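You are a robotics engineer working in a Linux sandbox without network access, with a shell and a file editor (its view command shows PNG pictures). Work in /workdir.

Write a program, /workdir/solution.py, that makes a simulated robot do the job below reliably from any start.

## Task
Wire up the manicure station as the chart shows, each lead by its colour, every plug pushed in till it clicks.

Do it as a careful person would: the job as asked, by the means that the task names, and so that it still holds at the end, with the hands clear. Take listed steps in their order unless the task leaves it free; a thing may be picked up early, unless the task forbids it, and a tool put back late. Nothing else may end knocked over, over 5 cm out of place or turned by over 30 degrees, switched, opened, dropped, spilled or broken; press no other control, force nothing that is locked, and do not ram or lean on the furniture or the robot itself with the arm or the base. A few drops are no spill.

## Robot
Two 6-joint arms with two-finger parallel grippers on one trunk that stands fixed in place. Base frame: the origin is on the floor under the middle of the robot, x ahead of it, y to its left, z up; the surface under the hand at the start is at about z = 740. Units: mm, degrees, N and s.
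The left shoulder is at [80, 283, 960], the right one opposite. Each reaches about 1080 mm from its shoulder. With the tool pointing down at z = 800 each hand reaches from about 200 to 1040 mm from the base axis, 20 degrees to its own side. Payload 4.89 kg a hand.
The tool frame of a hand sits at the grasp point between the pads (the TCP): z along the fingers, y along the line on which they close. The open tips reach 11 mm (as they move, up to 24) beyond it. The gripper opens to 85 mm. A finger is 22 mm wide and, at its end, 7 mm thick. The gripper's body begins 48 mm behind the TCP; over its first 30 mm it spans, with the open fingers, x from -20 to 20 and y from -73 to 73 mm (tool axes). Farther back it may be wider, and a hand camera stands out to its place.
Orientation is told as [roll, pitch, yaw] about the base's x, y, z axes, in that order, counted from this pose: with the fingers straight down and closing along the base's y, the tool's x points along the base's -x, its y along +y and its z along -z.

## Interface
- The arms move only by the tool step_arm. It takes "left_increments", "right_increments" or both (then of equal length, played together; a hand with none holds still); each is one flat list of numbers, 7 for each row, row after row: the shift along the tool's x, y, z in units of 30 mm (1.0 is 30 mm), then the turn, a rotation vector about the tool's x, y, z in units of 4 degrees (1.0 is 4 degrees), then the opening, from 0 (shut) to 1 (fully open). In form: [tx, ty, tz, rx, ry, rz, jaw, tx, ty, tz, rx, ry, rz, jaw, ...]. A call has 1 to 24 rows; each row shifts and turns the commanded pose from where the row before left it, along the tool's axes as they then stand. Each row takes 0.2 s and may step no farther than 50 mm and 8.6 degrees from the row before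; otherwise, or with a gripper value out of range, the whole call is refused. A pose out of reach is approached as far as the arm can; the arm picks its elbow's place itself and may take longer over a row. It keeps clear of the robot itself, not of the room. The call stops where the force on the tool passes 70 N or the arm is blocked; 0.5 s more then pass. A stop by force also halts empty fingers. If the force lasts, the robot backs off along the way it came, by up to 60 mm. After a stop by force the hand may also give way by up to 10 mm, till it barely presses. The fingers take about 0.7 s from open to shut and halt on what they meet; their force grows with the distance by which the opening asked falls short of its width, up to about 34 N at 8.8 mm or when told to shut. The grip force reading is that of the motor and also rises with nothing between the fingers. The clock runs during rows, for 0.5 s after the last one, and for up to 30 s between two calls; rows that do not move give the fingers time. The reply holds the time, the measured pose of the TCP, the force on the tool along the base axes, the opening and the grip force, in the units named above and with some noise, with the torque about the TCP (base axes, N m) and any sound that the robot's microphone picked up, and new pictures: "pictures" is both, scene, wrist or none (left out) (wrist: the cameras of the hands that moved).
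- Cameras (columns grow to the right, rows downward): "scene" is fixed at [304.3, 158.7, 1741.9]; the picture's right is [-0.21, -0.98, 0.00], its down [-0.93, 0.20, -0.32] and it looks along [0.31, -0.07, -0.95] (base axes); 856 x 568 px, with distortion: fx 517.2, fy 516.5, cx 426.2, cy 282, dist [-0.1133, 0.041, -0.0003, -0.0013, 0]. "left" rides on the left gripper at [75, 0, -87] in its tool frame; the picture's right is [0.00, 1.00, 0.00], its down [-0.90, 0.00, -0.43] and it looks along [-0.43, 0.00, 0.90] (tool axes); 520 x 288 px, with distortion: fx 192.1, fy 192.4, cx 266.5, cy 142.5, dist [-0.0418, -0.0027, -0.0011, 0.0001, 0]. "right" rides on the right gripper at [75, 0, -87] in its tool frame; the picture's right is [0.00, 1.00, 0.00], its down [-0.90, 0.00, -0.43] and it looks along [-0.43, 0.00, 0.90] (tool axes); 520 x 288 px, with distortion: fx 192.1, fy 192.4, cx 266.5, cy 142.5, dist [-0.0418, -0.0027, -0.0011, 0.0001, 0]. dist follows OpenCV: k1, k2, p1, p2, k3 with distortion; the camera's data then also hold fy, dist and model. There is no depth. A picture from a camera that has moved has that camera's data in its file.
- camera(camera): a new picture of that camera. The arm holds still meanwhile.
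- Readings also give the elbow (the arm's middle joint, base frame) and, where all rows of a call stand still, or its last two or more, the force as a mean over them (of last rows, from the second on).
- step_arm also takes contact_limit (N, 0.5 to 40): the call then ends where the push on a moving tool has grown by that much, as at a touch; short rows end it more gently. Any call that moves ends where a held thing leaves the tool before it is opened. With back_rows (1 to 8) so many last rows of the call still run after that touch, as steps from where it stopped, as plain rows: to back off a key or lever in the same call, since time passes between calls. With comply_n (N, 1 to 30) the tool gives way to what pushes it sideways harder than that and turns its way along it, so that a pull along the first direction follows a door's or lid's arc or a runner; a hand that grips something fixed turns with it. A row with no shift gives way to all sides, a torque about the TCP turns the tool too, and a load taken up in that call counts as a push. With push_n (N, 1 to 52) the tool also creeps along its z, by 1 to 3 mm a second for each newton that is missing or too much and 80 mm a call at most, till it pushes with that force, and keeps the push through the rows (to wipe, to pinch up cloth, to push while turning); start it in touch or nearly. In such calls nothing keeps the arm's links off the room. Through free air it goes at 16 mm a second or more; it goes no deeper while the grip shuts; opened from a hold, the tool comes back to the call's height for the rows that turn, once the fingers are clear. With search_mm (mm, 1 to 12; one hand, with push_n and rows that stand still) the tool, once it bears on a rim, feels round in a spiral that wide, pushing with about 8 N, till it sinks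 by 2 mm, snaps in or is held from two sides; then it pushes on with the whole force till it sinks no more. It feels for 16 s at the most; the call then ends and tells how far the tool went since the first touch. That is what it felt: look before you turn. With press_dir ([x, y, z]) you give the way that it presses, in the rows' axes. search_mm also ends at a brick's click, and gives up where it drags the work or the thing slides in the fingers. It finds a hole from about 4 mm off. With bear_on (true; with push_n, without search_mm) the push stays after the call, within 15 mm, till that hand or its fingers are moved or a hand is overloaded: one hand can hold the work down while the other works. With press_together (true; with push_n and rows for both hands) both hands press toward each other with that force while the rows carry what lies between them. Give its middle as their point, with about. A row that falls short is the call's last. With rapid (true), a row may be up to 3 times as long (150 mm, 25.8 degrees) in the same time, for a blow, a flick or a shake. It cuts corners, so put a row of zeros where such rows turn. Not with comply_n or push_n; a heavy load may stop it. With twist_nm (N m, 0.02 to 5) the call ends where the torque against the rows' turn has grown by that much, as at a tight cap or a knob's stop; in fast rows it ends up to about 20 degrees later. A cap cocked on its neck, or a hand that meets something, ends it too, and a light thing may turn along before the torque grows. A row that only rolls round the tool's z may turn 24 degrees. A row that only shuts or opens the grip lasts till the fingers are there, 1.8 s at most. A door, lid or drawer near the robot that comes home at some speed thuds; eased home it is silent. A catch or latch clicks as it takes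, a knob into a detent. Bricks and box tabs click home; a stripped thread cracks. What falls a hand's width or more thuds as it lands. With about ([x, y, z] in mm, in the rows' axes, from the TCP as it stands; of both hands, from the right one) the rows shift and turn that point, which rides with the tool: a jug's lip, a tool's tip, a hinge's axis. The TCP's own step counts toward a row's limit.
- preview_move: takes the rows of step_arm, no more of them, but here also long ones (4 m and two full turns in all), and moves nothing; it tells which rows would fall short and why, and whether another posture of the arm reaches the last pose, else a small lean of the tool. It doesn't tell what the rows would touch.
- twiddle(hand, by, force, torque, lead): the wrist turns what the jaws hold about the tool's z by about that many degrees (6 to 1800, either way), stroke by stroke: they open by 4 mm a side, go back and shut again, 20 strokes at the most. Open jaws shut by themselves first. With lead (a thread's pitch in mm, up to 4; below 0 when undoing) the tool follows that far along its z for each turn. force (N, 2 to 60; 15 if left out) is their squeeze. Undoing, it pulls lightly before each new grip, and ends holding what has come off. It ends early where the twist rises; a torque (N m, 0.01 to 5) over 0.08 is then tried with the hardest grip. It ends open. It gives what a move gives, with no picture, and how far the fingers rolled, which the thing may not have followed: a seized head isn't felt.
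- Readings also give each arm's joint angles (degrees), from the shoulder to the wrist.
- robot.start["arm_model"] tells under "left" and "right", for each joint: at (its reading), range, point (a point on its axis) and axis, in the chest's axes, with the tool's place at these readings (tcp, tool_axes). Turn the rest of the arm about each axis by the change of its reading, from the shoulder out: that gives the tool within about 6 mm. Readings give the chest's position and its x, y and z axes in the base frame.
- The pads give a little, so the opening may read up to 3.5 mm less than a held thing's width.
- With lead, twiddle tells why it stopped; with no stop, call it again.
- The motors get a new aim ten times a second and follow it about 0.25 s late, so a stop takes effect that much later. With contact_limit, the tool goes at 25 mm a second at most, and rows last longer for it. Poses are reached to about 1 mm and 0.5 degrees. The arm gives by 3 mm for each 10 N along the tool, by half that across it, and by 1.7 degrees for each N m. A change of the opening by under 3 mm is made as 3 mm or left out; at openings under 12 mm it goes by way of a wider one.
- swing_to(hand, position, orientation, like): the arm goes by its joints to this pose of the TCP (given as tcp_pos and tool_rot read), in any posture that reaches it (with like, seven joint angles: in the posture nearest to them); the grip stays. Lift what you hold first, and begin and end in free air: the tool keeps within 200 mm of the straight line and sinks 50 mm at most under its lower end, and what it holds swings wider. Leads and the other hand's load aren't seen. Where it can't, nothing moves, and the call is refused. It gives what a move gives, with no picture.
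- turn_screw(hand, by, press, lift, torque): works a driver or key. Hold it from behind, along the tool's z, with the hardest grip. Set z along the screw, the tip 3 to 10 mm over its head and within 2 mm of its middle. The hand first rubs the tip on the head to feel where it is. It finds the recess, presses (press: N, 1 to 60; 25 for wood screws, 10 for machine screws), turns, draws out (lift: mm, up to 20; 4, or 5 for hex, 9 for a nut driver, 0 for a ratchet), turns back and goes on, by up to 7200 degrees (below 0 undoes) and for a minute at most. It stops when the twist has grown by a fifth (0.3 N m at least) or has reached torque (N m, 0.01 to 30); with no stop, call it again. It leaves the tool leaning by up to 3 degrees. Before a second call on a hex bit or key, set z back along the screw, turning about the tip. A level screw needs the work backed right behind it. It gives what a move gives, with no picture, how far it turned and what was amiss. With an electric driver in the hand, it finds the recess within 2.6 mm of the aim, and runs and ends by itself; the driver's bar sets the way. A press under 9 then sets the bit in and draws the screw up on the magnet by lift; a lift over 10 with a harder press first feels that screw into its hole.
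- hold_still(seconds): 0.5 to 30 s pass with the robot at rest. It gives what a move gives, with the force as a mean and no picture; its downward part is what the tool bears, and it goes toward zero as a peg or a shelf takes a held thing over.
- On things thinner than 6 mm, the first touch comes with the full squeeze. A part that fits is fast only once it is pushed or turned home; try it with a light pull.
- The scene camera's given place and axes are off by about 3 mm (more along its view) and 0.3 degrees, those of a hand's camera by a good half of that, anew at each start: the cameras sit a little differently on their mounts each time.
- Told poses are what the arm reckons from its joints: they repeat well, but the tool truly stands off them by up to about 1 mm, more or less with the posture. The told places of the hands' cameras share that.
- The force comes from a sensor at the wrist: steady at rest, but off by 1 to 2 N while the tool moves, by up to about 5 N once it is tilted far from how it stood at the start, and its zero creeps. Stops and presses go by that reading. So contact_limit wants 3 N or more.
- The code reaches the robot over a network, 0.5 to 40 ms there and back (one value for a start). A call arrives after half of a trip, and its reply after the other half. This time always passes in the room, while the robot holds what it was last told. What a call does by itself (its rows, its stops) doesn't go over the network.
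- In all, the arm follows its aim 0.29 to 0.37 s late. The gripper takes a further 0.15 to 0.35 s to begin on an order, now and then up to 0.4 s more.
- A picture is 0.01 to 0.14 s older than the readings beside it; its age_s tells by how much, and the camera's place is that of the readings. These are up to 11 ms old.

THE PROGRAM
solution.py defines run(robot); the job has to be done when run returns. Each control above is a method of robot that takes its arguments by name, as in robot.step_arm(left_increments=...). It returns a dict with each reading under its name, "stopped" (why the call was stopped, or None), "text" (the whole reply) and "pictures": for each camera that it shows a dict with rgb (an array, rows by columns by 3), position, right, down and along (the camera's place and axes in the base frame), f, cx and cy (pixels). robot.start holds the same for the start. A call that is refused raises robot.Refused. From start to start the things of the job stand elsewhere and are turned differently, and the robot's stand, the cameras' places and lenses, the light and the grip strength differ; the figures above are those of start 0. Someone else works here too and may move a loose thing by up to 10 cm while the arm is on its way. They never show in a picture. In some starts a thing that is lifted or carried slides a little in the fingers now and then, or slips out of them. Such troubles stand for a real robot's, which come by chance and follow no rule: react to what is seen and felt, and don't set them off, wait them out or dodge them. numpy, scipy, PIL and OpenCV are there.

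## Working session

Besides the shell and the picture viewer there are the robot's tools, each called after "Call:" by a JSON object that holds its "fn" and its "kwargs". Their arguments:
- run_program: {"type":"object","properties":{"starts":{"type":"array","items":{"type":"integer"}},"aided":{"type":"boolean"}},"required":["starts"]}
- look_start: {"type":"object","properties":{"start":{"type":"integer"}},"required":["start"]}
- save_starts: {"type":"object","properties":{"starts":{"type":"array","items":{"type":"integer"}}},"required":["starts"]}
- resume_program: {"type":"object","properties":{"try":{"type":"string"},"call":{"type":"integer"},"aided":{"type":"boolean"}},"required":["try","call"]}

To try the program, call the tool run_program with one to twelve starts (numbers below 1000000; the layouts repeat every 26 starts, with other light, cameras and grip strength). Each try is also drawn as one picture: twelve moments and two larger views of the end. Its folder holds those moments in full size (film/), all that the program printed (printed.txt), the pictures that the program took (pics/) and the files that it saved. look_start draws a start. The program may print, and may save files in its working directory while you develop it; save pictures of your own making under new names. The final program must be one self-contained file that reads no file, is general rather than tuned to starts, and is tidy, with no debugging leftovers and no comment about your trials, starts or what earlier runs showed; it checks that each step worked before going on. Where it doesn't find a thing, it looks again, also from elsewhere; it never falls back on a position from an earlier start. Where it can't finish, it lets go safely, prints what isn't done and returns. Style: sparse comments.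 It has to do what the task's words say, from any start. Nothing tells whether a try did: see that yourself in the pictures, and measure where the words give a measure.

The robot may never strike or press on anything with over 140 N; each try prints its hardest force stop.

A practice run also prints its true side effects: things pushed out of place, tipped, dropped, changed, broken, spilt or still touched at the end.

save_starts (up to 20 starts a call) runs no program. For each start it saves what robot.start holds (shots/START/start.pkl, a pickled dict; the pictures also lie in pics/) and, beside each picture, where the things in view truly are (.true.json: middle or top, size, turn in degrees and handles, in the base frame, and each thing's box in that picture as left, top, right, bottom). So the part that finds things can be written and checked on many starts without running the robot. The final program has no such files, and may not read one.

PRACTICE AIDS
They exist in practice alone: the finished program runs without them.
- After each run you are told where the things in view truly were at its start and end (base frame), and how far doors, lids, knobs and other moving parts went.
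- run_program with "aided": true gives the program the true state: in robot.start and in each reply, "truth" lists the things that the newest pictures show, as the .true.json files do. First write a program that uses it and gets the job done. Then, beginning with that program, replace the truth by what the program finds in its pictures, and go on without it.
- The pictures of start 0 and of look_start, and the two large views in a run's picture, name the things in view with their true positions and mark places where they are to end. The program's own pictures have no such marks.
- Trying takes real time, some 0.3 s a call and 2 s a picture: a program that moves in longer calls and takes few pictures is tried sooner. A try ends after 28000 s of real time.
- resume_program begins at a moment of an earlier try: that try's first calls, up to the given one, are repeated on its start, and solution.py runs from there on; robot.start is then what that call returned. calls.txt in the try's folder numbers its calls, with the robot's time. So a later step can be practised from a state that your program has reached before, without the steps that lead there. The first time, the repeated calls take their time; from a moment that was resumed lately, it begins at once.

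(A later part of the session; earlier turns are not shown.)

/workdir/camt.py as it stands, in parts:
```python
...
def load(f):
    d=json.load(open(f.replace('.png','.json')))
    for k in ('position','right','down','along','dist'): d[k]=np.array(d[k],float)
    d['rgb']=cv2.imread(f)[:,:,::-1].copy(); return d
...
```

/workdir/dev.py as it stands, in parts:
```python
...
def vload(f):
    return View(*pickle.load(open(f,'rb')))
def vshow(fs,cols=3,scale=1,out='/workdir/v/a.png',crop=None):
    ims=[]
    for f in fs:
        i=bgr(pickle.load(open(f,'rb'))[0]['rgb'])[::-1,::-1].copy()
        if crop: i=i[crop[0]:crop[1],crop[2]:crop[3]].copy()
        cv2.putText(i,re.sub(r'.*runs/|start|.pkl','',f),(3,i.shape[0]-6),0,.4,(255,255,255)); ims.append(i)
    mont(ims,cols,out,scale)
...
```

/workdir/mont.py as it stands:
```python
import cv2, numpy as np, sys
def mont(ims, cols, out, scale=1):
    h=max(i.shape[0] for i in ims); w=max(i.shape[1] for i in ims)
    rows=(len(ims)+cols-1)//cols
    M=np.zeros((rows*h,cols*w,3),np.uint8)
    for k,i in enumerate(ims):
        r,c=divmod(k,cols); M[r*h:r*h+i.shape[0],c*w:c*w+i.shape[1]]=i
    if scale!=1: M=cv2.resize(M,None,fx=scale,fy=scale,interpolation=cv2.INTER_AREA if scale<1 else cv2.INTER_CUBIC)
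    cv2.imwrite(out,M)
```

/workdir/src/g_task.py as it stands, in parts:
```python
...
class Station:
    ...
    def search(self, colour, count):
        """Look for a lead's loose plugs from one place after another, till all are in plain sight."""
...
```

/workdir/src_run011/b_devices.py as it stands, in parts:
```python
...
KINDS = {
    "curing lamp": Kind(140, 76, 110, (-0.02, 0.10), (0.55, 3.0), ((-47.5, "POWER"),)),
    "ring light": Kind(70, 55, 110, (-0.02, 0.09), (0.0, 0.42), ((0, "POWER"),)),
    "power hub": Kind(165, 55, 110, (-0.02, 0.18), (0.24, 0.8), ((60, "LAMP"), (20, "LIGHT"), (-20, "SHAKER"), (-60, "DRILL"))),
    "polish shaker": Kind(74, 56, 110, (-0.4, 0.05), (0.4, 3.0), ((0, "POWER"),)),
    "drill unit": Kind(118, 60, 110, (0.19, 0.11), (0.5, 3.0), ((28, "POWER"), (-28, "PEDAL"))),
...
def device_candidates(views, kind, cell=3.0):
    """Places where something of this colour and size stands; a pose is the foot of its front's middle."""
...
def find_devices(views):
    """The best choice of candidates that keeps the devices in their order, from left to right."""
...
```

```bash
cd /workdir && cat src/d_plugs.py src/e_arm.py src/f_grips.py src/z_debug.py mk.sh lg.sh res.py
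```

```text
PLUG_HALF = 6.5
BODY_HALF = 14.0
PLUG_Z = TABLE + PLUG_HALF
CABLE_Z = TABLE + 2.0
PINS = {"purple": 10.0, "yellow": 10.0, "green": 10.0, "red": 10.0, "blue": 30.0}
BODY = np.vstack([corners((-x, x), (-y, y), (-z, z)) for x, y, z in ((14, 4.8, 4.8), (12.3, 6.5, 4.8), (12.3, 4.8, 6.5))])
SLEEVE = np.vstack([corners((-BODY_HALF,), (-3, 3), (-3, 3)), corners((-BODY_HALF - 11,), (-2, 2), (-2, 2))])
TAIL = np.vstack([SLEEVE, corners((-BODY_HALF - 19,), (-2, 2), (-3, 1))])


def distance_outside(pixels, outline):
    """Signed distance from each pixel to the convex hull of the outline's points."""
    hull = outline[cv2.convexHull(outline.astype(np.float32), returnPoints=False)[:, 0]]
    edges = np.roll(hull, -1, 0) - hull
    normals = np.stack([edges[:, 1], -edges[:, 0]], 1) / (np.linalg.norm(edges, axis=1, keepdims=True) + 1e-9)
    return (pixels @ normals.T - (hull * normals).sum(1)).max(-1)


class Silhouette:
    """One lead's colour in one picture, within a margin round the pose that its plug is thought to have."""

    def __init__(self, view, colour, pose, margin, held=False):
        self.view = view
        own = view.leads[colour]
        pixels = np.indices(own.shape)[::-1].transpose(1, 2, 0).astype(float)
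        outline = view.project(pose.at(np.vstack([BODY, SLEEVE])))
        scale = view.focal[0] / max((pose.place - view.position) @ view.axes[2], 1.0)
        near = (distance_outside(pixels, outline) < margin * scale + 1) & (held | (view.clear > 0))
        near &= ~ndimage.binary_dilation(view.other_leads(colour) > np.maximum(own, 0.4))
        near &= distance_outside(pixels, view.project(pose.at(corners((-BODY_HALF - 10, -60), (-7, 7), (-7, 3))))) > 0
        level = np.percentile(own[near], 93) if near.any() else 1.0
        self.pixels = pixels[near]
        self.values = np.clip((own[near] / max(level, 0.5) - 0.15) / 0.7, 0, 1)
        self.area = self.values.sum()

    def misfit(self, to_world):
        outside = np.minimum(*(distance_outside(self.pixels, self.view.project(to_world(part)))
                               for part in (BODY, SLEEVE)))
        return np.clip(0.5 - outside / 3, 0, 1) - self.values


def minimise(misfit, start):
    """Least squares in millimetres and degrees, with slopes taken over a fifth of one."""
    def slopes(values):
        return np.stack([misfit(values + step) - misfit(values - step) for step in 0.1 * np.eye(len(start))], 1) / 0.2

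    return optimize.least_squares(misfit, np.array(start, float), slopes, max_nfev=20, xtol=1e-5, ftol=1e-4)


def plug_candidates(view, colour, place):
    """Poses near a place at which a plug's body, its tail and the bare table round them suit the picture."""
    reach, size = 16, 38
    plane = place + lattice(*[np.arange(-reach - size, reach + size + 1)] * 2, 0)[:, :, 0]
    known = view.sample(view.clear * (view.other_leads(colour) < np.maximum(view.leads[colour], 0.4)), plane)
    own = view.sample(view.leads[colour], plane) * known
    own = np.clip(own / max(np.percentile(own, 99), 0.5), 0, 1) - 0.4 * known
    cells = lattice(*[np.arange(-size, size + 1)] * 2, 0)[:, :, 0, :2]
    slant = np.vstack([np.eye(2), (place - view.position)[:2] / (view.position[2] - place[2])])
    scores = []
    for yaw in range(0, 360, 10):
        body, tail = (distance_outside(cells, part @ frame(yaw) @ slant) for part in (BODY, TAIL))
        parts = (body < 0, (tail < 0) & (body > 2), (body > 1) & (body < 5) & (tail > 3))
        pattern = sum(weight * part / max(part.sum(), 1) for weight, part in zip((1, 0.4, -0.7), parts))
        scores.append(cv2.matchTemplate(own.astype(np.float32), pattern.astype(np.float32), cv2.TM_CCORR))
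    scores = np.array(scores)
    best = ndimage.maximum_filter(scores, (9, 15, 15), mode=("wrap", "nearest", "nearest"))
    peaks = sorted(np.argwhere((scores == best) & (scores > 0.3)), key=lambda peak: -scores[tuple(peak)])
    poses = [Pose(place + [i - reach, j - reach, 0], wrap(10.0 * k), float(scores[k, i, j])) for k, i, j in peaks[:4]]
    for pose in poses:
        pose.score += 0.3 * (np.mean([step.score for step in trace_cable(view, colour, pose, 10)]) - 0.7)
    return poses


def fit_plug(view, colour, guess):
    """Fit a plug lying on the table; its pose is the middle of its body and the way its pin points."""
    shape = Silhouette(view, colour, guess, 4)
    if shape.area < 10:
        return Pose(guess.place, guess.yaw)
    fit = minimise(lambda values: shape.misfit(Pose(np.array([*values[:2], PLUG_Z]), values[2]).at),
                   [*guess.place[:2], guess.yaw])
    match = 1 - 2 * fit.cost / shape.area
    return Pose(np.array([*fit.x[:2], PLUG_Z]), wrap(fit.x[2]), (match + guess.score) / 2)


def best_view(views, place):
    box = place + corners((-25, 0, 25), (-25, 0, 25), 0)
    return max(views, key=lambda view: view.sample(view.clear, box).mean() - np.linalg.norm(place - view.position) / 1000)


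def find_plugs(views, colour, xs, ys):
    """The plugs of a colour that lie on the table between these bounds, best first."""
    plane = lattice(np.arange(*xs, 2.0), np.arange(*ys, 2.0), PLUG_Z)[:, :, 0]
    mass = cv2.GaussianBlur(plan_map(views, [view.leads[colour] for view in views], plane), (0, 0), 2.5)
    peaks = np.argwhere((mass == ndimage.maximum_filter(mass, 9)) & (mass > 0.33))
    candidates = []
    for peak in sorted(peaks, key=lambda peak: -mass[tuple(peak)])[:6]:
        view = best_view(views, plane[tuple(peak)])
        candidates += [(pose, view) for pose in plug_candidates(view, colour, plane[tuple(peak)])]
    found = []
    for guess, view in sorted(candidates, key=lambda candidate: -candidate[0].score):
        if not any(overlap(guess, other) for other in found):
            found.append(fit_plug(view, colour, guess))
    return sorted((plug for plug in found if plug.score > 0.5), key=lambda plug: -plug.score)


def overlap(plug, other):
    ahead, aside, _ = other.local(plug.at(corners(np.arange(-12, 13, 3), (-4, 0, 4), 0))).T
    return ((ahead < BODY_HALF) & (ahead > -BODY_HALF - 8) & (np.abs(aside) < PLUG_HALF + 1)).mean() > 0.2


def pitched(points, angle):
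    return np.asarray(points) @ Rotation.from_euler("y", -angle, degrees=True).as_matrix().T


def fit_held_plug(view, colour, meant):
    """How far ahead of and above its meant pose a held plug sits, how far its pin tips up, and the match."""
    shape = Silhouette(view, colour, meant, 10, held=True)
    if shape.area < 100:
        return np.zeros(3), 0.0

    def misfit(guess):
        ahead, up, pitch, aside = guess
        outline = shape.misfit(lambda part: meant.at(pitched(part, pitch) + [ahead, aside, up]))
        return np.append(outline, guess * [0.25, 0.5, 0.12, 0.5])

    fit = minimise(misfit, np.zeros(4))
    return fit.x[:3], 1 - 2 * fit.cost / shape.area


def fit_seated_plug(view, colour, socket):
    """The gap between a socket and the body of the plug in it, and the match."""
    shape = Silhouette(view, colour, Pose(socket.at([-BODY_HALF - 3, 0, 0]), socket.yaw), 8)
    if shape.area < 15:
        return 0.0, 0.0
    fit = minimise(lambda guess: np.append(shape.misfit(lambda part: socket.at(part - [BODY_HALF + guess[0], guess[1], 0])),
                                           guess * 0.2), np.zeros(2))
    return fit.x[0], (1 - 2 * fit.cost / shape.area) * (abs(fit.x[1]) < 6)


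def trace_cable(view, colour, plug, length=18):
    """Poses along the cable behind a plug, each heading toward the plug."""
    place, yaw = plug.at([-BODY_HALF - 10, 0, -2]), plug.yaw
    turns = np.arange(-24, 25, 3)
    own = view.leads[colour] * view.clear
    trace = []
    for _ in range(length):
        lines = np.array([place - np.outer(np.arange(2, 16, 2), heading(yaw + turn)) for turn in turns])
        seen = view.sample(own, lines).mean(1)
        best = np.argmax(seen - 0.003 * np.abs(turns))
        yaw += turns[best]
        place = place - 6 * heading(yaw)
        place[2] = max(place[2] - 0.5, CABLE_Z)
        trace.append(Pose(place, wrap(yaw), float(seen[best])))
    return trace
class Setback(Exception):
    """A step did not work as meant."""


class Arm:
    def __init__(self, robot, side):
        self.robot, self.side = robot, side
        self.outward = 1 if side == "left" else -1
        self.shift = np.zeros(3)
        self.heard = ""
        self.read(robot.start)
        self.aim, self.aim_tool, self.jaw = self.tcp, self.tool, min(self.opening / FULL_OPENING, 1.0)

    def read(self, reply):
        self.tcp = np.array(reply[self.side + "_tcp_pos"], float)
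        self.tool = orientation(*reply[self.side + "_tool_rot"])
        self.force = np.array(reply[self.side + "_wrist_force"], float)
        self.opening = reply[self.side + "_grip_width"]
        self.heard += str(reply.get("heard") or "")
        self.picture = (reply.get("pictures") or {}).get(self.side)

    def rows_needed(self, place, tool, step):
        turn = Rotation.from_matrix(self.aim_tool.T @ tool).magnitude()
        return max(1, int(np.ceil(max(np.linalg.norm(place - self.aim) / step, np.degrees(turn) / 8))))

    def rows_to(self, place, tool, count):
        """Rows that lead straight from the commanded pose to this one, which becomes the commanded pose."""
        turn = Rotation.from_matrix(self.aim_tool.T @ tool).as_rotvec() / count
        rows = []
        for i in range(count):
            axes = self.aim_tool @ Rotation.from_rotvec(turn * i).as_matrix()
            rows.append([*(axes.T @ (place - self.aim) / count / 30), *(np.degrees(turn) / 4), self.jaw])
        self.aim, self.aim_tool = np.array(place, float), tool
        return rows

    def move(self, place=None, tool=None, jaw=None, **options):
        if jaw is not None:
            self.jaw = float(jaw)
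        goal = (self.aim if place is None else place, self.aim_tool if tool is None else tool)
        return drive({self: goal}, **options)

    def travel(self, place=None, tool=None, jaw=None, **options):
        """A move through free air, which has to arrive."""
        place, tool = self.aim if place is None else place, self.aim_tool if tool is None else tool
        for slack in (1.6, 2.5, 4.0):
            stopped = self.move(place, tool, jaw, **options)
            if stopped:
                raise Setback(f"the {self.side} arm was stopped: {stopped}")
            turn = np.degrees(Rotation.from_matrix(self.tool.T @ tool).magnitude())
            if max(np.linalg.norm(self.tcp - place), 1.5 * turn) < slack:
                return
            self.aim, self.aim_tool = self.tcp, self.tool
        raise Setback(f"the {self.side} arm does not reach its aim")

    def settle(self, place, tool=None):
        self.travel(place, tool)
        for _ in range(2):
            if np.linalg.norm(place - self.tcp) > 0.7:
                self.move(self.aim + 0.8 * (place - self.tcp))

    def holds(self, low, high):
        return low < self.opening < high

    def look(self, place=None, tool=None, jaw=None, **options):
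        self.travel(place, tool, jaw, rest=1, pictures="wrist", **options)
        return self.view()

    def view(self):
        picture = self.picture or self.robot.camera(camera=self.side)["pictures"][self.side]
        return View(picture, self.tcp, self.tool, self.opening, self.shift)


def drive(goals, step=45.0, rest=0, pictures=None, **options):
    """Move one arm or both in straight lines; returns why the move was stopped, if it was."""
    count = max(arm.rows_needed(*goal, step) for arm, goal in goals.items())
    rows = {arm: arm.rows_to(*goal, count) + [[0] * 6 + [arm.jaw]] * rest for arm, goal in goals.items()}
    for first in range(0, count + rest, 24):
        call = {arm.side + "_increments": [float(x) for row in rows[arm][first:first + 24] for x in row]
                for arm in goals}
        if pictures and first + 24 >= count + rest:
            call["pictures"] = pictures
        try:
            reply = next(iter(goals)).robot.step_arm(**call, **options)
        except next(iter(goals)).robot.Refused as refusal:
            reply = dict(next(iter(goals)).robot.hold_still(seconds=0.5), stopped=str(refusal))
        for arm in goals:
            arm.read(reply)
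            if reply["stopped"]:
                arm.aim, arm.aim_tool = arm.tcp, arm.tool
        if reply["stopped"]:
            return reply["stopped"]
    return None
TILT = 15.0
GRIP_BACK = 4.0
TIP_GAP = 1.2
SHUT_REACH = 24.0
CABLE_LENGTH = 380.0
TABLE_DEPTH = 305.0
BODY_WIDTHS = (10.5, 14.5)
CABLE_WIDTHS = (0.5, 9.0)


def tool_for(yaw, tilt=TILT):
    return orientation(0, -tilt, yaw)


def tcp_for(body, yaw):
    """Where the TCP stands while the tips hold a level plug whose body's middle is here."""
    lean = np.radians(TILT)
    beyond = SHUT_REACH - (PLUG_HALF - TIP_GAP - PAD_HALF * np.sin(lean)) / np.cos(lean)
    return body - GRIP_BACK * heading(yaw) - beyond * tool_for(yaw)[:, 2]


def hand_fits(devices, tcp, tool, opening):
    """Whether fingers, body and camera of a hand in this pose keep clear of the devices."""
    half = opening / 2
    parts = np.vstack([corners((-11, 11), np.outer((-1, 1), (half, half + 8)).ravel(), SHUT_REACH),
                       corners((-12, 12), (-half - 16, 0, half + 16), (12, -12)),
                       corners((-20, 20), (-half - 45, 0, half + 45), (-30, -60)),
                       corners((-45, 0, 45), (-45, 0, 45), (-80, -130, -180, -230)),
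                       corners((55, 100), (-25, 0, 25), (-65, -110))])
    for name, pose in devices.items():
        kind = KINDS[name]
        ahead, aside, up = pose.local(tcp + parts @ tool.T).T
        inside = (ahead > -3) & (np.abs(aside) < kind.width / 2 + 3) & (up < kind.height + 3)
        if name == "ring light":
            inside |= (ahead > -5) & (np.abs(aside) < 70) & (up > 110) & (up < 255)
        if name == "polish shaker":
            inside |= (ahead > 20) & (np.abs(aside) < 30) & (up < 88)
        if (inside & (ahead < DEPTH + 3)).any():
            return False
    return True


@dataclass
class Grip:
    tcp: np.ndarray
    yaw: float
    tilt: float
    opening: float
    widths: tuple

    @property
    def tool(self):
        return tool_for(self.yaw, self.tilt)

    def fits(self, devices):
        return all(hand_fits(devices, self.tcp + UP * height, self.tool, self.opening) for height in (0, 30, 60))


class Clutter:
    """How far the other cables keep from each spot round a plug. Those that hang on a device are "fixed"."""
    SPAN = np.arange(-260, 261, 2.0)

    def __init__(self, view, colour, plug, seated, front, steps):
        self.plug, self.pin, self.front = plug, PINS[colour], front
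        self.trace = trace_cable(view, colour, plug, steps)
        own = np.zeros(view.grey.shape, np.uint8)
        cv2.fillConvexPoly(own, cv2.convexHull(view.project(plug.at(BODY * 1.15)).round().astype(np.int32)), 1)
        line = view.project([plug.place] + [pose.place for pose in self.trace]).round().astype(np.int32)
        scale = view.focal[0] / np.linalg.norm(plug.place - view.position)
        cv2.polylines(own, [line], False, 1, max(1, round(7 * scale)))
        own = ndimage.binary_dilation(own, iterations=2)
        plane = lattice(plug.place[0] + self.SPAN, plug.place[1] + self.SPAN, TABLE)[:, :, 0]
        taken = np.array([view.sample(view.clear, plane) < 0.5] * 2)
        # A cable sags from its socket to the table, so near the devices it may be at any height.
        ceiling = np.interp(front - plane[..., 0], (80, 170), (31, 15))
        for other, image in view.leads.items():
            fixed = other in seated
            parts, _ = ndimage.label((image * view.clear > 0.33) & ~(own & (other == colour)))
            cables = ((np.bincount(parts.ravel()) > 8)[parts] & (parts > 0)).astype(np.float32)
            for height in range(2, 31 if fixed else 7, 2):
                taken[:1 + fixed] |= (view.sample(cables, plane + UP * height) > 0.4) & (height < ceiling)
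        self.distances = [(2 * ndimage.distance_transform_edt(~cells)).astype(np.float32) for cells in taken]

    def room(self, points, fixed=False):
        cells = (np.asarray(points)[..., :2] - self.plug.place[:2] - self.SPAN[0]) / 2
        return read_pixels(self.distances[fixed], cells[..., ::-1])

    def lifts_clear(self):
        """Whether the plug can be lifted without taking another cable up with it."""
        along = self.plug.at(corners(np.arange(-45, BODY_HALF + self.pin + 2, 2), 0, 0))
        return self.room(along, fixed=True).min() > 5 and self.room(along[14:]).min() > 2

    def body_grip(self, devices):
        for opening in (30, 21):
            grip = Grip(tcp_for(self.plug.place, self.plug.yaw), self.plug.yaw, TILT, opening, BODY_WIDTHS)
            under = self.plug.at(corners(np.arange(-17, 11, 2), np.linspace(-1, 1, 21) * (opening / 2 + 7), 0))
            if self.room(under).min() > 1.5 and self.room(under, fixed=True).min() > 3 and grip.fits(devices):
                return grip
        return None

    def cable_grips(self, devices):
        """Each with the cable's pose there, its length up to the middle of the plug, and a cost."""
        for i, pose in enumerate(self.trace[1:], 1):
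            yaw = pose.yaw if abs(pose.yaw) < 95 else wrap(pose.yaw + 180)
            tips = TABLE + (0.6 if pose.place[0] > self.front - TABLE_DEPTH else -4)
            grip = Grip(np.array([*pose.place[:2], tips + SHUT_REACH]), yaw, 0, 15, CABLE_WIDTHS)
            under = pose.at(corners(np.arange(-12, 13, 3), np.arange(-15, 16, 3), 0))
            margin = self.room(under, fixed=True).min()
            if pose.score > 0.3 and margin > 3 and grip.fits(devices):
                yield grip, pose, BODY_HALF + 16 + 6 * i, 3 * max(10 - margin, 0) + 70 * (self.room(under).min() < 1.5)

    def landing_cost(self, body, axis):
        """How awkward it would be to take the plug if its body lay here and pointed along this axis."""
        def lack(room, offsets, fixed=False):
            return np.maximum(room - np.min([self.room(body + offset * axis, fixed) for offset in offsets], 0), 0)

        turned = np.degrees(np.arccos(np.clip(axis[:, 0], -1, 1)))
        before = self.front - body[:, 0]
        moved = np.linalg.norm((body - self.plug.place)[:, :2], axis=1)
        return (5 * lack(34, (-14, -2, 10)) + 3 * lack(14, (BODY_HALF + self.pin,)) + 4 * lack(16, (-30, -42, -54), True)
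                + 0.3 * turned + 2 * np.maximum(turned - 70, 0) + 3 * np.maximum(25 - moved, 0)
                + 4 * np.maximum(40 + self.pin + 0.6 * turned - before, 0) + 4 * np.maximum(before - 255, 0))


def plan_draw(clutter, body_grip, devices, anchor, shunned):
    """Where to take a lead and where to let it go, so that its plug slides to a bare place."""
    ways = np.array([heading(yaw) for yaw in range(0, 360, 12)])
    flat = np.array([1, 1, 0])
    holds = [hold for hold in clutter.cable_grips(devices) if hold[2] < 190]
    holds += [(body_grip, clutter.plug, 0, 0)] * (body_grip is not None)
    plans = []
    for grip, pose, length, effort in holds:
        effort += 0.25 * length + 60 * sum(np.linalg.norm(place - grip.tcp) < 15 for place in shunned)
        body, axis = clutter.plug.place * flat, np.tile(heading(pose.yaw), (len(ways), 1))
        free, snagged = np.ones(len(ways), bool), np.zeros(len(ways), bool)
        berth = min(20, clutter.room(pose.place[None], fixed=True)[0] - 1)
        for pull in range(6, 200, 6):
            hand = pose.place * flat + pull * ways
            distance = np.linalg.norm(body - hand, axis=1, keepdims=True) + 1e-6
            if length:
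                axis = (body - hand) / distance
            body = hand + axis * np.minimum(distance, 0.97 * length)
            free &= (clutter.room(hand, fixed=True) > berth) & (distance[:, 0] > 0.7 * length)
            free &= (hand[:, 0] > clutter.front - TABLE_DEPTH + 35) & (hand[:, 0] < clutter.front - 45)
            if anchor is not None:
                free &= np.linalg.norm((hand - anchor) * flat, axis=1) < CABLE_LENGTH + 20 - length
            snagged |= (clutter.room(body - BODY_HALF * axis, fixed=True) < 3) & (body[:, 0] < clutter.front - 110)
            costs = effort + 0.15 * pull + 50 * snagged + clutter.landing_cost(body, axis)
            turns = wrap(np.degrees(np.arctan2(axis[:, 1], axis[:, 0])) - pose.yaw)
            plans += [(costs[k], grip, pull * ways[k], turns[k]) for k in np.flatnonzero(free)]
    for _, grip, shift, turn in sorted(plans, key=lambda plan: plan[0]):
        release = replace(grip, tcp=grip.tcp + shift, yaw=grip.yaw if grip is body_grip else np.clip(grip.yaw + turn, -95, 95))
        if release.fits(devices):
            return grip, release
    return None
import pickle as _pk, time as _time, traceback as _tb
np.set_printoptions(precision=1, suppress=True)
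_LOG = open("log.txt", "w"); _N = [0, 0.0]; _C = Counter(); _T0 = _time.time()
Pose.__repr__ = lambda p: f"<{p.place[0]:.1f},{p.place[1]:.1f} {p.yaw:.1f} s{p.score:.2f}>"
def _note(self, *w):
    print(f"[{_N[0]} t{_N[1]:.0f}]", *w, file=_LOG, flush=True)
    _C[w[0]] += 1
Station.note = _note
_view = Arm.view
def _v(self):
    v = _view(self); pic = self.picture
    if pic: _pk.dump(({k: x for k, x in pic.items()}, self.tcp, self.tool, self.opening, self.shift), open(f"v{_N[0]:03d}_{self.side}.pkl", "wb"))
    return v
Arm.view = _v
class _Robot:
    def __init__(s, r): s._r = r
    def __getattr__(s, k):
        f = getattr(s._r, k)
        if k in ("start", "Refused"): return f
        def g(**kw):
            _N[0] += 1; o = f(**kw); _N[1] = o.get("time", _N[1])
            if o.get("stopped"): _note(None, "stopped", o["stopped"][:110])
            if o.get("heard"): _note(None, "heard", o["heard"])
            if o.get("truth"): _pk.dump(o["truth"], open(f"t{_N[0]:03d}.pkl", "wb"))
            return o
        return g
_run = run
def run(robot):
    try: _run(_Robot(robot))
    except Exception: _tb.print_exc(); print(_tb.format_exc(), file=_LOG, flush=True)
    print("setbacks", _C["SETBACK"], "draws", _C["draw"], "calls", _N[0], "sim", _N[1], "real", round(_time.time() - _T0))
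#!/bin/bash
cd /workdir
python - "$@" <<'P'
import glob,sys
fs=sorted(glob.glob('src/[a-y]_*.py'))+([] if 'final' in sys.argv else sorted(glob.glob('src/z_*.py')))
import re
parts=[open(f).read().strip('\n') for f in fs]
open('solution.py','w').write('\n\n\n'.join(parts)+'\n')
compile(open('solution.py').read(),'s','exec')
P
#!/bin/bash
# lg.sh run from to
awk -v a=$2 -v b=$3 '{n=substr($1,2)+0} n>=a && n<=b' runs/$1/log.txt | grep -v "${4:-zzzz}" | cut -c1-170
# verdict per run from the logged truth: last seen pose of each device against its first, plug gaps
from dev import *
import sys
NAME={'curing lamp':'mini curing lamp','ring light':'desk ring light'}
for d in sorted(glob.glob('runs/'+sys.argv[1]),key=lambda d:int(d.split('start')[1])):
    first={};last={};gaps={}
    for f in sorted(glob.glob(d+'/t*.pkl')):
        T=pickle.load(open(f,'rb'))
        for t in T:
            if 'plug' not in t['name'] and 'lead' not in t['name']: first.setdefault(t['name'],t); last[t['name']]=t
    L=open(d+'/log.txt').read()
    mv={k.split()[-1]:(round(np.linalg.norm(np.subtract(last[k]['centre'],first[k]['centre']))),round(wrap(last[k]['yaw']-first[k]['yaw']))) for k in first}
    yaw={k.split()[-1]:wrap(last[k]['yaw']+90) for k in first if abs(wrap(last[k]['yaw']+90))>2}
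    c=Counter(re.findall(r'\] (SETBACK|draw|relay|heard snap|heard thud|heard pop)',L))
    print(d[5:],'DONE' if 'Not done' not in open(d+'/printed.txt').read() else 'FAIL',dict(c),'maxmove',max(mv.items(),key=lambda kv:kv[1][0]),yaw)
```

```bash
cd /workdir && ./lg.sh 013_start19 0 600 "push \|lane\|inspect\|device" | head -150; cat sv.py; cat dev.py
```

```text
[3 t6] rail 899.2988118320159
[5 t19] SETBACK the curing lamp is not where it was
[8 t25] rail 899.2988118320159
[10 t37] SETBACK the curing lamp is not where it was
[13 t44] rail 899.2988118320159
[23 t68] pushed polish shaker [ 902.  -209.8  766.7] [-25.   -2.8   5.4]
[35 t83] pushed drill unit [ 902.1 -337.6  766.2] [-32.    1.2   4.4]
[46 t97] pushed foot pedal [ 900.7 -477.9  766.8] [-27.9  -6.2   4.9]
[56 t109] pushed foot pedal [ 901.8 -494.4  764.8] [-32.5  -1.5   5.7]
[63 t119] loose yellow [<703.7,124.5 -3.3 s0.82>, <707.9,204.0 -2.8 s0.81>]
[65 t122] relay yellow 2 [529.5 182.2 760. ] 73
[71 t130] down 15 [-0.1 -0.9  0. ] [-0.3  0.1  0.3]
[72 t131] shut 0.4
[75 t135] SETBACK the fingers missed the lead
[78 t141] loose yellow [<703.9,124.4 -3.3 s0.83>, <707.7,204.1 -2.9 s0.82>]
[80 t144] relay yellow 2 [525.7 165.5 760. ] 85
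[84 t150] down 15 [-0.1  0.3 -0.3] [0.2 0.2 0.5]
[85 t152] shut 0.0
[88 t156] SETBACK the fingers missed the lead
[91 t162] loose yellow [<702.6,124.4 -3.0 s0.82>, <707.3,204.0 -2.8 s0.81>]
[93 t164] relay yellow 20 [535.1 198.4 760. ] 62
[98 t172] down 15 [-0.5 -0.1  0.2] [0.  0.3 0.5]
[99 t173] shut 2.1
[113 t202] loose purple [<817.9,22.6 -20.2 s0.77>, <848.2,96.4 -19.1 s0.75>]
[115 t204] relay purple 2 [672.  132.5 764.6] 59
[120 t211] down 15 [ 0.6  0.1 -0.3] [-0.2 -0.1  1.4]
[121 t212] shut 3.2
[135 t242] loose red [<797.8,-138.5 -13.6 s0.80>, <808.9,-62.4 -5.6 s0.79>]
[138 t246] relay red 2 [627.8 -66.2 764.6] 68
[143 t254] down 15 [ 0.5 -0.3 -0.3] [ 0.4 -0.1  0.3]
[144 t255] shut 3.2
[158 t283] loose blue [<784.0,-254.5 7.0 s0.85>, <792.5,-333.9 3.6 s0.77>]
[160 t285] relay blue 2 [ 610.8 -321.7  764.6] -80
[165 t293] down 15 [ 0.3 -0.2  0. ] [-0.1  0.2 -0.4]
[166 t294] shut 2.9
[180 t323] loose blue [<792.9,-472.1 -1.5 s0.82>, <803.0,-414.4 -8.0 s0.81>]
[180 t323] job <803.0,-414.4 -8.0 s0.81> blue drill unit PEDAL
[183 t327] close blue <803.0,-413.7 -9.4 s0.97>
[188 t334] down 30 [ 0.  -0.2  0.1] [ 0.  -0.1 -0.5]
[189 t335] shut 12.7
[193 t341] seat blue [ 2.6 -2.2 -5.5] 0.94 12.7
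[200 t350] heard snap
[206 t357] loose blue [<799.2,-474.0 -20.1 s0.83>]
[206 t357] job <799.2,-474.0 -20.1 s0.83> blue foot pedal SIGNAL
[209 t362] close blue <799.7,-473.0 -20.5 s0.96>
[214 t368] down 30 [ 0.2  0.1 -0.1] [0.6 0.3 0.2]
[215 t370] shut 13.1
[219 t376] seat blue [ 0.6 -0.1 -1.9] 0.97 12.7
[227 t386] heard snap
[234 t396] loose green [<810.2,-182.4 -13.0 s0.78>, <836.1,-105.2 -16.2 s0.76>]
[234 t396] job <810.2,-182.4 -13.0 s0.78> green polish shaker POWER
[237 t401] close green <811.1,-181.9 -11.6 s0.95>
[242 t407] down 30 [-0.1  0.8  0.3] [ 0.4  0.4 -0.1]
[243 t409] shut 12.7
[247 t415] seat green [ 2.8 -1.5  0.1] 0.94 12.7
[254 t422] heard snap
[260 t430] loose green [<837.1,-106.9 4.6 s0.77>]
[260 t430] job <837.1,-106.9 4.6 s0.77> green power hub SHAKER
[263 t434] close green <837.9,-106.7 1.6 s0.95>
[266 t439] down 30 [-0.1  0.1  0.5] [0.6 0.1 0.1]
[267 t440] shut 13.1
[271 t446] seat green [ 2.1 -1.4 -2. ] 0.96 13.1
[278 t454] heard snap
[285 t466] loose red [<786.0,72.5 0.6 s0.79>, <801.7,-9.4 -0.7 s0.79>]
[285 t466] job <801.7,-9.4 -0.7 s0.79> red drill unit POWER
[288 t472] close red <802.1,-9.0 1.3 s0.95>
[292 t478] down 30 [-0.1 -0.1  0.1] [ 0.4 -0.4 -0.2]
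[293 t479] shut 13.1
[297 t488] seat red [ 0.7 -0.2 -3.4] 0.94 13.1
[302 t493] heard snap
[308 t501] loose red [<785.8,-1.1 73.4 s0.79>]
[308 t501] job <785.8,-1.1 73.4 s0.79> red power hub DRILL
[311 t507] close red <787.0,-1.5 73.4 s0.89>
[314 t511] down 30 [-0.  -0.3  0.3] [0.1 0.  0.6]
[315 t512] shut 13.1
[320 t522] seat red [ 1.7 -1.7  1.1] 0.95 12.7
[325 t528] heard snap
[333 t539] loose purple [<791.3,207.0 -1.2 s0.79>, <804.2,163.7 6.0 s0.76>]
[333 t539] job <804.2,163.7 6.0 s0.76> purple power hub LAMP
[336 t544] close purple <804.7,163.9 7.7 s0.94>
[339 t549] down 30 [-0.4 -0.3 -0.3] [-1.   0.6  0.2]
[340 t551] shut 12.7
[344 t558] seat purple [ 3.9 -2.4  1.2] 0.98 12.7
[348 t563] heard snap
[354 t572] loose purple [<799.7,201.2 48.8 s0.77>]
[354 t572] job <799.7,201.2 48.8 s0.77> purple curing lamp POWER
[362 t582] pushed curing lamp [902.  201.6 764.8] [-32.6   5.    5.8]
[368 t592] close purple <800.5,201.3 50.5 s0.95>
[371 t596] down 30 [-0.2  0.5 -0.4] [-0.5  1.2  0.2]
[372 t598] shut 12.7
[377 t607] seat purple [ 3.1 -3.5 -2.4] 0.96 12.7
[383 t614] heard snap
[390 t625] loose yellow [<780.6,370.5 1.9 s0.79>, <813.8,330.1 18.4 s0.73>]
[390 t625] job <813.8,330.1 18.4 s0.73> yellow power hub LIGHT
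[394 t634] close yellow <815.1,329.9 21.0 s0.93>
[397 t638] down 30 [ 0.3 -0.1 -0.8] [-0.4  0.4  0.2]
[398 t640] shut 12.7
[402 t649] seat yellow [ 1.9 -2.  -0.6] 0.98 12.7
[406 t654] heard snap
[412 t663] loose yellow [<789.0,188.0 45.3 s0.75>]
[412 t663] job <789.0,188.0 45.3 s0.75> yellow ring light POWER
[415 t669] close yellow <790.0,187.8 47.0 s0.90>
[416 t671] draw yellow <790.0,187.8 47.0 s0.90> [687.5  65.8 764.6] 83 [722.8 -42.6 764.6] 78 15
[420 t678] down 15 [-0.1  0.1  0. ] [0.2 0.4 0.8]
[421 t680] shut 3.2
[429 t694] loose yellow [<719.7,114.3 73.0 s0.76>]
[429 t694] job <719.7,114.3 73.0 s0.76> yellow ring light POWER
[432 t700] close yellow <720.5,114.3 71.8 s0.86>
[433 t703] draw yellow <720.5,114.3 71.8 s0.86> [694.2  40.9 764.6] 66 [638.  -21.5 764.6] 56 15
[437 t709] down 15 [ 0.1 -0.2  0.9] [-0.1  0.2  0.5]
[438 t710] shut 3.2
[446 t724] loose yellow [<680.7,48.6 75.7 s0.73>]
[446 t724] job <680.7,48.6 75.7 s0.73> yellow ring light POWER
[449 t729] close yellow <681.1,49.5 73.4 s0.88>
[453 t734] down 30 [-0.3 -0.1 -0.3] [0.1 0.8 0.1]
[454 t736] shut 13.1
[459 t746] seat yellow [ 2.2 -2.   1.8] 0.97 12.7
[463 t751] heard snap
[469 t758] gap purple curing lamp POWER 2.8 0.99
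[471 t761] gap yellow ring light POWER 0.4 0.86
[473 t766] gap green power hub SHAKER 2.1 0.98
[473 t766] gap red power hub DRILL 1.9 0.99
[473 t766] gap purple power hub LAMP 0.8 0.97
[473 t766] gap yellow power hub LIGHT 1.0 0.94
[475 t769] gap green polish shaker POWER 0.5 0.93
[477 t772] gap blue drill unit PEDAL 2.7 0.96
[477 t772] gap red drill unit POWER 1.1 0.98
[480 t776] gap blue foot pedal SIGNAL 0.3 0.93
from dev import *
import sys
# first search view of every round; args: pattern [from to]
ims=[]
for d in sorted(glob.glob('runs/'+sys.argv[1])):
    L=open(d+'/log.txt').read(); rail=float(re.search(r' rail (\S+)',L)[1]); lines=L.split('\n'); prev=False
    for i,l in enumerate(lines):
        m=re.match(r'\[(\d+) t\d+\] loose (\w+)',l); first=m and not prev; prev=bool(m)
        if not first: continue
        n=int(m[1])
        if len(sys.argv)>2 and not int(sys.argv[2])<=n<=int(sys.argv[3]): continue
        v=vload(glob.glob(f'{d}/v{n:03d}_*')[0]); y0=v.tcp[1]; k=1.7
        pl=lattice(np.arange(rail+10,rail-320,-k),np.arange(y0+315,y0-315,-k),TABLE+3)[:,:,0]; im=bgr(v.sample(v.rgb,pl)*200/np.percentile(v.grey,80))
        nxt=[x for x in lines[i:i+9] if ' job ' in x]
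        cv2.putText(im,f'{d[9:]} {n} '+(nxt[0].split('> ')[1] if nxt else ''),(2,im.shape[0]-25),0,.4,(0,0,0)); ims.append(im)
mont(ims[:int(os.environ.get('N',20))],4,'v/a.png',1)
import sys,glob,json,pickle,re,os
import numpy as np, cv2
from mont import mont
def build(): return '\n\n'.join(open(f).read() for f in sorted(glob.glob('/workdir/src/[a-y]_*.py')))
exec(compile(build(),'built','exec'))
from camt import load
def run007(s,cal=True):
    d=f'/workdir/runs/007_start{s}'; fs=[f for f in sorted(glob.glob(d+'/pics/*.png')) if not os.path.basename(f).startswith('000')]
    ls=[l for l in open(d+'/printed.txt') if l.startswith(' t ')]; out={'left':[],'right':[]}
    for f,l in zip(fs,ls):
        p=np.array(re.search(r' p \[(.*?)\]',l)[1].split(),float); r=eval(re.search(r'rot (\[.*?\])',l)[1]); w=float(re.search(r' w (\S+)',l)[1])
        out['left' if 'left' in f else 'right'].append((load(f),p,orientation(*r),w))
    V={}
    for h in out:
        sh=camera_shift([View(*a) for a in out[h][:3]]) if cal else np.zeros(3)
        V[h]=[View(*a,sh) for a in out[h]]
    return V
S007=[1,2,4,5,6,7,8,9,10,11,12]
def bgr(a): return np.clip(a,0,255).astype(np.uint8)[:,:,::-1].copy()
def truth(s):
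    T={}
    for k in (s%26,s%26+26):
        for c in ['scene','left','right']:
            f=f'/workdir/shots/{k}/pics/000_{c}.true.json'
            if os.path.exists(f):
                for t in json.load(open(f))['things']: T[(t['name'],tuple(t['centre']))]=t
    return [t for t in T.values() if 'lead' not in t['name']]
def vload(f):
    return View(*pickle.load(open(f,'rb')))
def vshow(fs,cols=3,scale=1,out='/workdir/v/a.png',crop=None):
    ims=[]
    for f in fs:
        i=bgr(pickle.load(open(f,'rb'))[0]['rgb'])[::-1,::-1].copy()
        if crop: i=i[crop[0]:crop[1],crop[2]:crop[3]].copy()
        cv2.putText(i,re.sub(r'.*runs/|start|.pkl','',f),(3,i.shape[0]-6),0,.4,(255,255,255)); ims.append(i)
    mont(ims,cols,out,scale)
np.set_printoptions(precision=1, suppress=True)
Pose.__repr__ = lambda p: f"<{p.place[0]:.1f},{p.place[1]:.1f} {p.yaw:.1f} s{p.score:.2f}>"
def tplugs(d,n):
    out=[]
    for t in pickle.load(open(f'{d}/t{n:03d}.pkl','rb')):
        if 'plug' in t['name']:
            c=t['name'].split()[0]; p=Pose(np.array(t['centre'],float),wrap(t['yaw']+90),t['tilt'])
            if c=='blue': p.place=p.at([-10,0,0])
            out.append((c,p))
    return out
def closes(pattern):
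    for d in sorted(glob.glob(pattern)):
        for l in open(d+'/log.txt'):
            m=re.match(r'\[(\d+) t\d+\] close (\w+)',l)
            if m:
                f=glob.glob(f'{d}/v{int(m[1]):03d}_*.pkl')
                if f and os.path.exists(f'{d}/t{int(m[1]):03d}.pkl'): yield d,int(m[1]),m[2],f[0]
def overviews(pattern):
    for d in sorted(glob.glob(pattern)):
        for f in sorted(glob.glob(d+'/v*_left.pkl')):
            n=int(re.search(r'v(\d+)_',f)[1]); g=f.replace('left','right')
            if n>3 and os.path.exists(g) and os.path.exists(f'{d}/t{n:03d}.pkl'): yield d,n,[f,g]
```

```bash
cd /workdir && ./lg.sh 013_start19 0 24; python - <<'E'
from dev import *
fs=sorted(glob.glob('runs/013_start19/v00[0-9]_left.pkl'))+sorted(glob.glob('runs/013_start19/v01[0-5]_left.pkl'))
print(fs)
vshow([f for f in fs if re.search('v005|v010|v015|v001',f)]+['runs/013_start19/v065_left.pkl'],2,1.5)
T=pickle.load(open('runs/013_start19/t001.pkl','rb'))
for t in T: print(t['name'],t['centre'],t['yaw'])
E
```

```text
[3 t6] device curing lamp <600.0,598.0 0.0 s0.72>
[3 t6] device ring light <900.3,90.9 -0.1 s0.78>
[3 t6] device power hub <899.8,-61.4 -0.0 s0.79>
[3 t6] device polish shaker <876.6,-215.6 2.8 s0.66>
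[3 t6] device drill unit <892.9,-343.8 2.4 s0.56>
[3 t6] device foot pedal <885.3,-457.0 -9.2 s0.71>
[3 t6] rail 899.2988118320159
[5 t19] inspect curing lamp <601.2,612.0 -13.5 s0.29>
[5 t19] SETBACK the curing lamp is not where it was
[8 t25] device curing lamp <600.0,595.0 0.0 s0.89>
[8 t25] device ring light <900.9,92.3 -0.6 s0.78>
[8 t25] device power hub <900.8,-61.5 -0.1 s0.80>
[8 t25] device polish shaker <876.9,-215.7 1.6 s0.69>
[8 t25] device drill unit <892.8,-343.7 2.6 s0.56>
[8 t25] device foot pedal <885.7,-458.3 -9.1 s0.74>
[8 t25] rail 899.2988118320159
[10 t37] inspect curing lamp <595.1,575.3 -14.1 s0.31>
[10 t37] SETBACK the curing lamp is not where it was
[13 t44] device curing lamp <903.8,233.0 -1.7 s0.42>
[13 t44] device ring light <900.2,91.1 -1.5 s0.77>
[13 t44] device power hub <899.6,-61.4 0.1 s0.79>
[13 t44] device polish shaker <876.2,-217.1 1.6 s0.69>
[13 t44] device drill unit <892.9,-344.4 1.7 s0.54>
[13 t44] device foot pedal <886.2,-457.2 -9.0 s0.74>
[13 t44] rail 899.2988118320159
[15 t55] inspect curing lamp <901.3,235.6 -0.9 s0.87>
[18 t60] inspect polish shaker <875.7,-216.0 3.6 s0.95>
[23 t68] pushed polish shaker [ 902.  -209.8  766.7] [-25.   -2.8   5.4]
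['runs/013_start19/v001_left.pkl', 'runs/013_start19/v002_left.pkl', 'runs/013_start19/v003_left.pkl', 'runs/013_start19/v005_left.pkl', 'runs/013_start19/v006_left.pkl', 'runs/013_start19/v007_left.pkl', 'runs/013_start19/v008_left.pkl', 'runs/013_start19/v010_left.pkl', 'runs/013_start19/v011_left.pkl', 'runs/013_start19/v012_left.pkl', 'runs/013_start19/v013_left.pkl', 'runs/013_start19/v015_left.pkl']Traceback (most recent call last):
  File "<stdin>", line 6, in <module>
KeyError: 'yaw'
```

View /workdir/v/a.png

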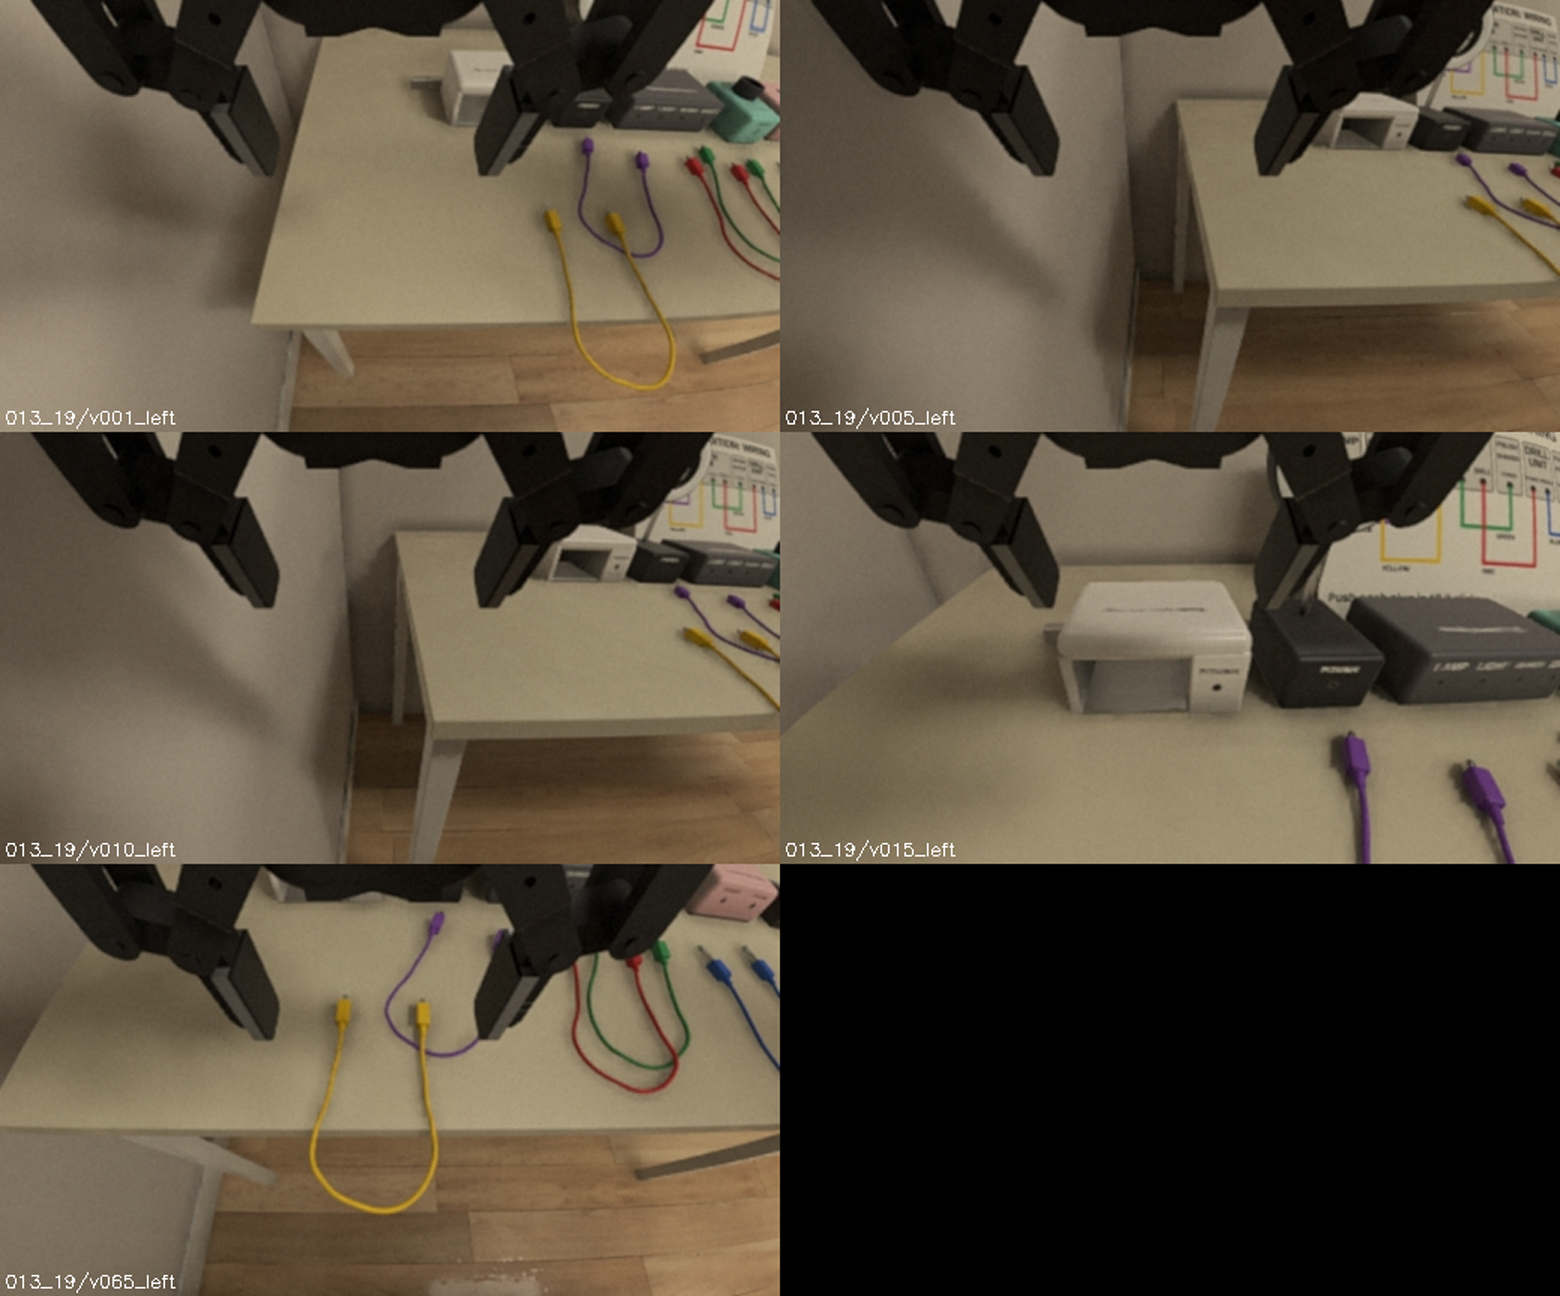

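```bash
cd /workdir && cat > t10.py <<'E'
from dev import *
seen=set()
for d in sorted(glob.glob('runs/01[0-9]_start*'))[::-1]:
    s=int(d.split('start')[1])
    if s in seen: continue
    fs=[f'{d}/v00{i}_{h}.pkl' for i in (1,2,3) for h in ('left','right')]
    if not all(map(os.path.exists,fs)): continue
    seen.add(s)
    V=[vload(f) for f in fs]
    found=find_devices(V)
    print(d[5:],[ (round(p.place[0]),round(p.place[1]),round(p.score,2)) for p in device_candidates(V,KINDS['curing lamp'])],'ring',found.get('ring light'),'lamp',found.get('curing lamp'))
E
python t10.py; ls runs | grep "start1$"
```

```text
013_start5 [(846, 394, 0.81), (1050, 85, 0.64), (1044, -224, 0.59), (1035, -116, 0.51)] ring <855.0,244.0 0.0 s0.68> lamp <846.0,394.0 0.0 s0.81>
013_start25 [(756, 436, 0.8), (933, 91, 0.65), (933, 166, 0.56), (933, 244, 0.55)] ring <753.0,292.0 3.0 s0.59> lamp <756.0,436.0 0.0 s0.80>
013_start22 [(891, 385, 0.82), (966, 73, 0.46), (1089, 589, 0.43), (1014, 121, 0.43)] ring <912.0,241.0 0.0 s0.77> lamp <891.0,385.0 0.0 s0.82>
013_start19 [(600, 601, 0.71), (903, 235, 0.67), (960, -38, 0.57), (1011, 589, 0.53)] ring <906.0,97.0 0.0 s0.71> lamp <600.0,601.0 0.0 s0.71>
013_start10 [(900, 334, 0.72), (1089, 589, 0.48), (759, 589, 0.46), (1089, -551, 0.44)] ring <903.0,190.0 3.0 s0.82> lamp <900.0,334.0 0.0 s0.72>
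013_start0 [(756, 382, 0.78), (918, 76, 0.58), (927, -5, 0.48), (930, -155, 0.46)] ring <756.0,244.0 0.0 s0.75> lamp <756.0,382.0 0.0 s0.78>
012_start7 [(882, 340, 0.81), (1089, 589, 0.48), (756, 589, 0.45), (1038, 133, 0.45)] ring <909.0,196.0 0.0 s0.83> lamp <882.0,340.0 0.0 s0.81>
012_start21 [(852, 235, 0.8), (1035, -56, 0.62), (600, 601, 0.6), (1056, -377, 0.55)] ring <855.0,97.0 0.0 s0.75> lamp <852.0,235.0 0.0 s0.80>
012_start20 [(804, 436, 0.83), (999, 136, 0.68), (984, -50, 0.53), (996, 226, 0.53)] ring <804.0,292.0 3.0 s0.79> lamp <804.0,436.0 -3.0 s0.83>
012_start17 [(834, 439, 0.87), (1047, 112, 0.58), (1053, 268, 0.54), (1050, -83, 0.52)] ring <855.0,295.0 3.0 s0.80> lamp <834.0,439.0 6.0 s0.87>
012_start16 [(852, 286, 0.73), (1044, -338, 0.51), (1044, -98, 0.51), (759, 589, 0.49)] ring <855.0,151.0 -3.0 s0.87> lamp <852.0,286.0 0.0 s0.73>
012_start11 [(774, 289, 0.84), (993, -212, 0.59), (957, -29, 0.57), (990, -365, 0.5)] ring <804.0,145.0 0.0 s0.83> lamp <774.0,289.0 9.0 s0.84>
011_start9 [(750, 286, 0.8), (885, -47, 0.51), (939, -284, 0.51), (1089, 589, 0.5)] ring <753.0,142.0 0.0 s0.73> lamp <750.0,286.0 -3.0 s0.80>
011_start8 [(852, 286, 0.72), (1035, -32, 0.65), (1038, -218, 0.57), (1047, 124, 0.55)] ring <855.0,145.0 3.0 s0.78> lamp <852.0,286.0 0.0 s0.72>
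011_start6 [(756, 385, 0.87), (930, -92, 0.55), (930, 94, 0.53), (930, -8, 0.52)] ring <756.0,244.0 0.0 s0.70> lamp <756.0,385.0 0.0 s0.87>
011_start4 [(735, 337, 0.81), (933, 46, 0.63), (933, -32, 0.62), (930, 163, 0.56)] ring <753.0,199.0 -3.0 s0.81> lamp <735.0,337.0 0.0 s0.81>
011_start2 [(756, 433, 0.83), (936, 97, 0.5), (933, 241, 0.49), (930, -146, 0.46)] ring <756.0,292.0 3.0 s0.70> lamp <756.0,433.0 0.0 s0.83>
011_start12 [(792, 394, 0.8), (996, 94, 0.65), (990, -200, 0.58), (978, -95, 0.45)] ring <804.0,244.0 3.0 s0.79> lamp <792.0,394.0 0.0 s0.80>
011_start1 [(1056, 106, 0.66), (981, 328, 0.62), (1044, -230, 0.55), (1059, -71, 0.49)] ring <855.0,244.0 3.0 s0.71> lamp <981.0,328.0 0.0 s0.62>
010_start3 [(879, 388, 0.77), (1119, -131, 0.54), (1089, -284, 0.47), (1089, 40, 0.45)] ring <906.0,244.0 0.0 s0.81> lamp <879.0,388.0 0.0 s0.77>
010_start15 [(906, 334, 0.78), (1095, 112, 0.49), (1089, 589, 0.43), (762, 589, 0.43)] ring <906.0,196.0 0.0 s0.88> lamp <906.0,334.0 0.0 s0.78>
010_start14 [(840, 439, 0.79), (1059, 88, 0.52), (1041, -74, 0.49), (1089, 598, 0.45)] ring <855.0,292.0 3.0 s0.78> lamp <840.0,439.0 0.0 s0.79>
010_start13 [(846, 292, 0.81), (1044, -86, 0.54), (1041, -5, 0.51), (1044, -245, 0.5)] ring <858.0,145.0 0.0 s0.83> lamp <846.0,292.0 0.0 s0.81>
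002_start1
007_start1
011_start1
```

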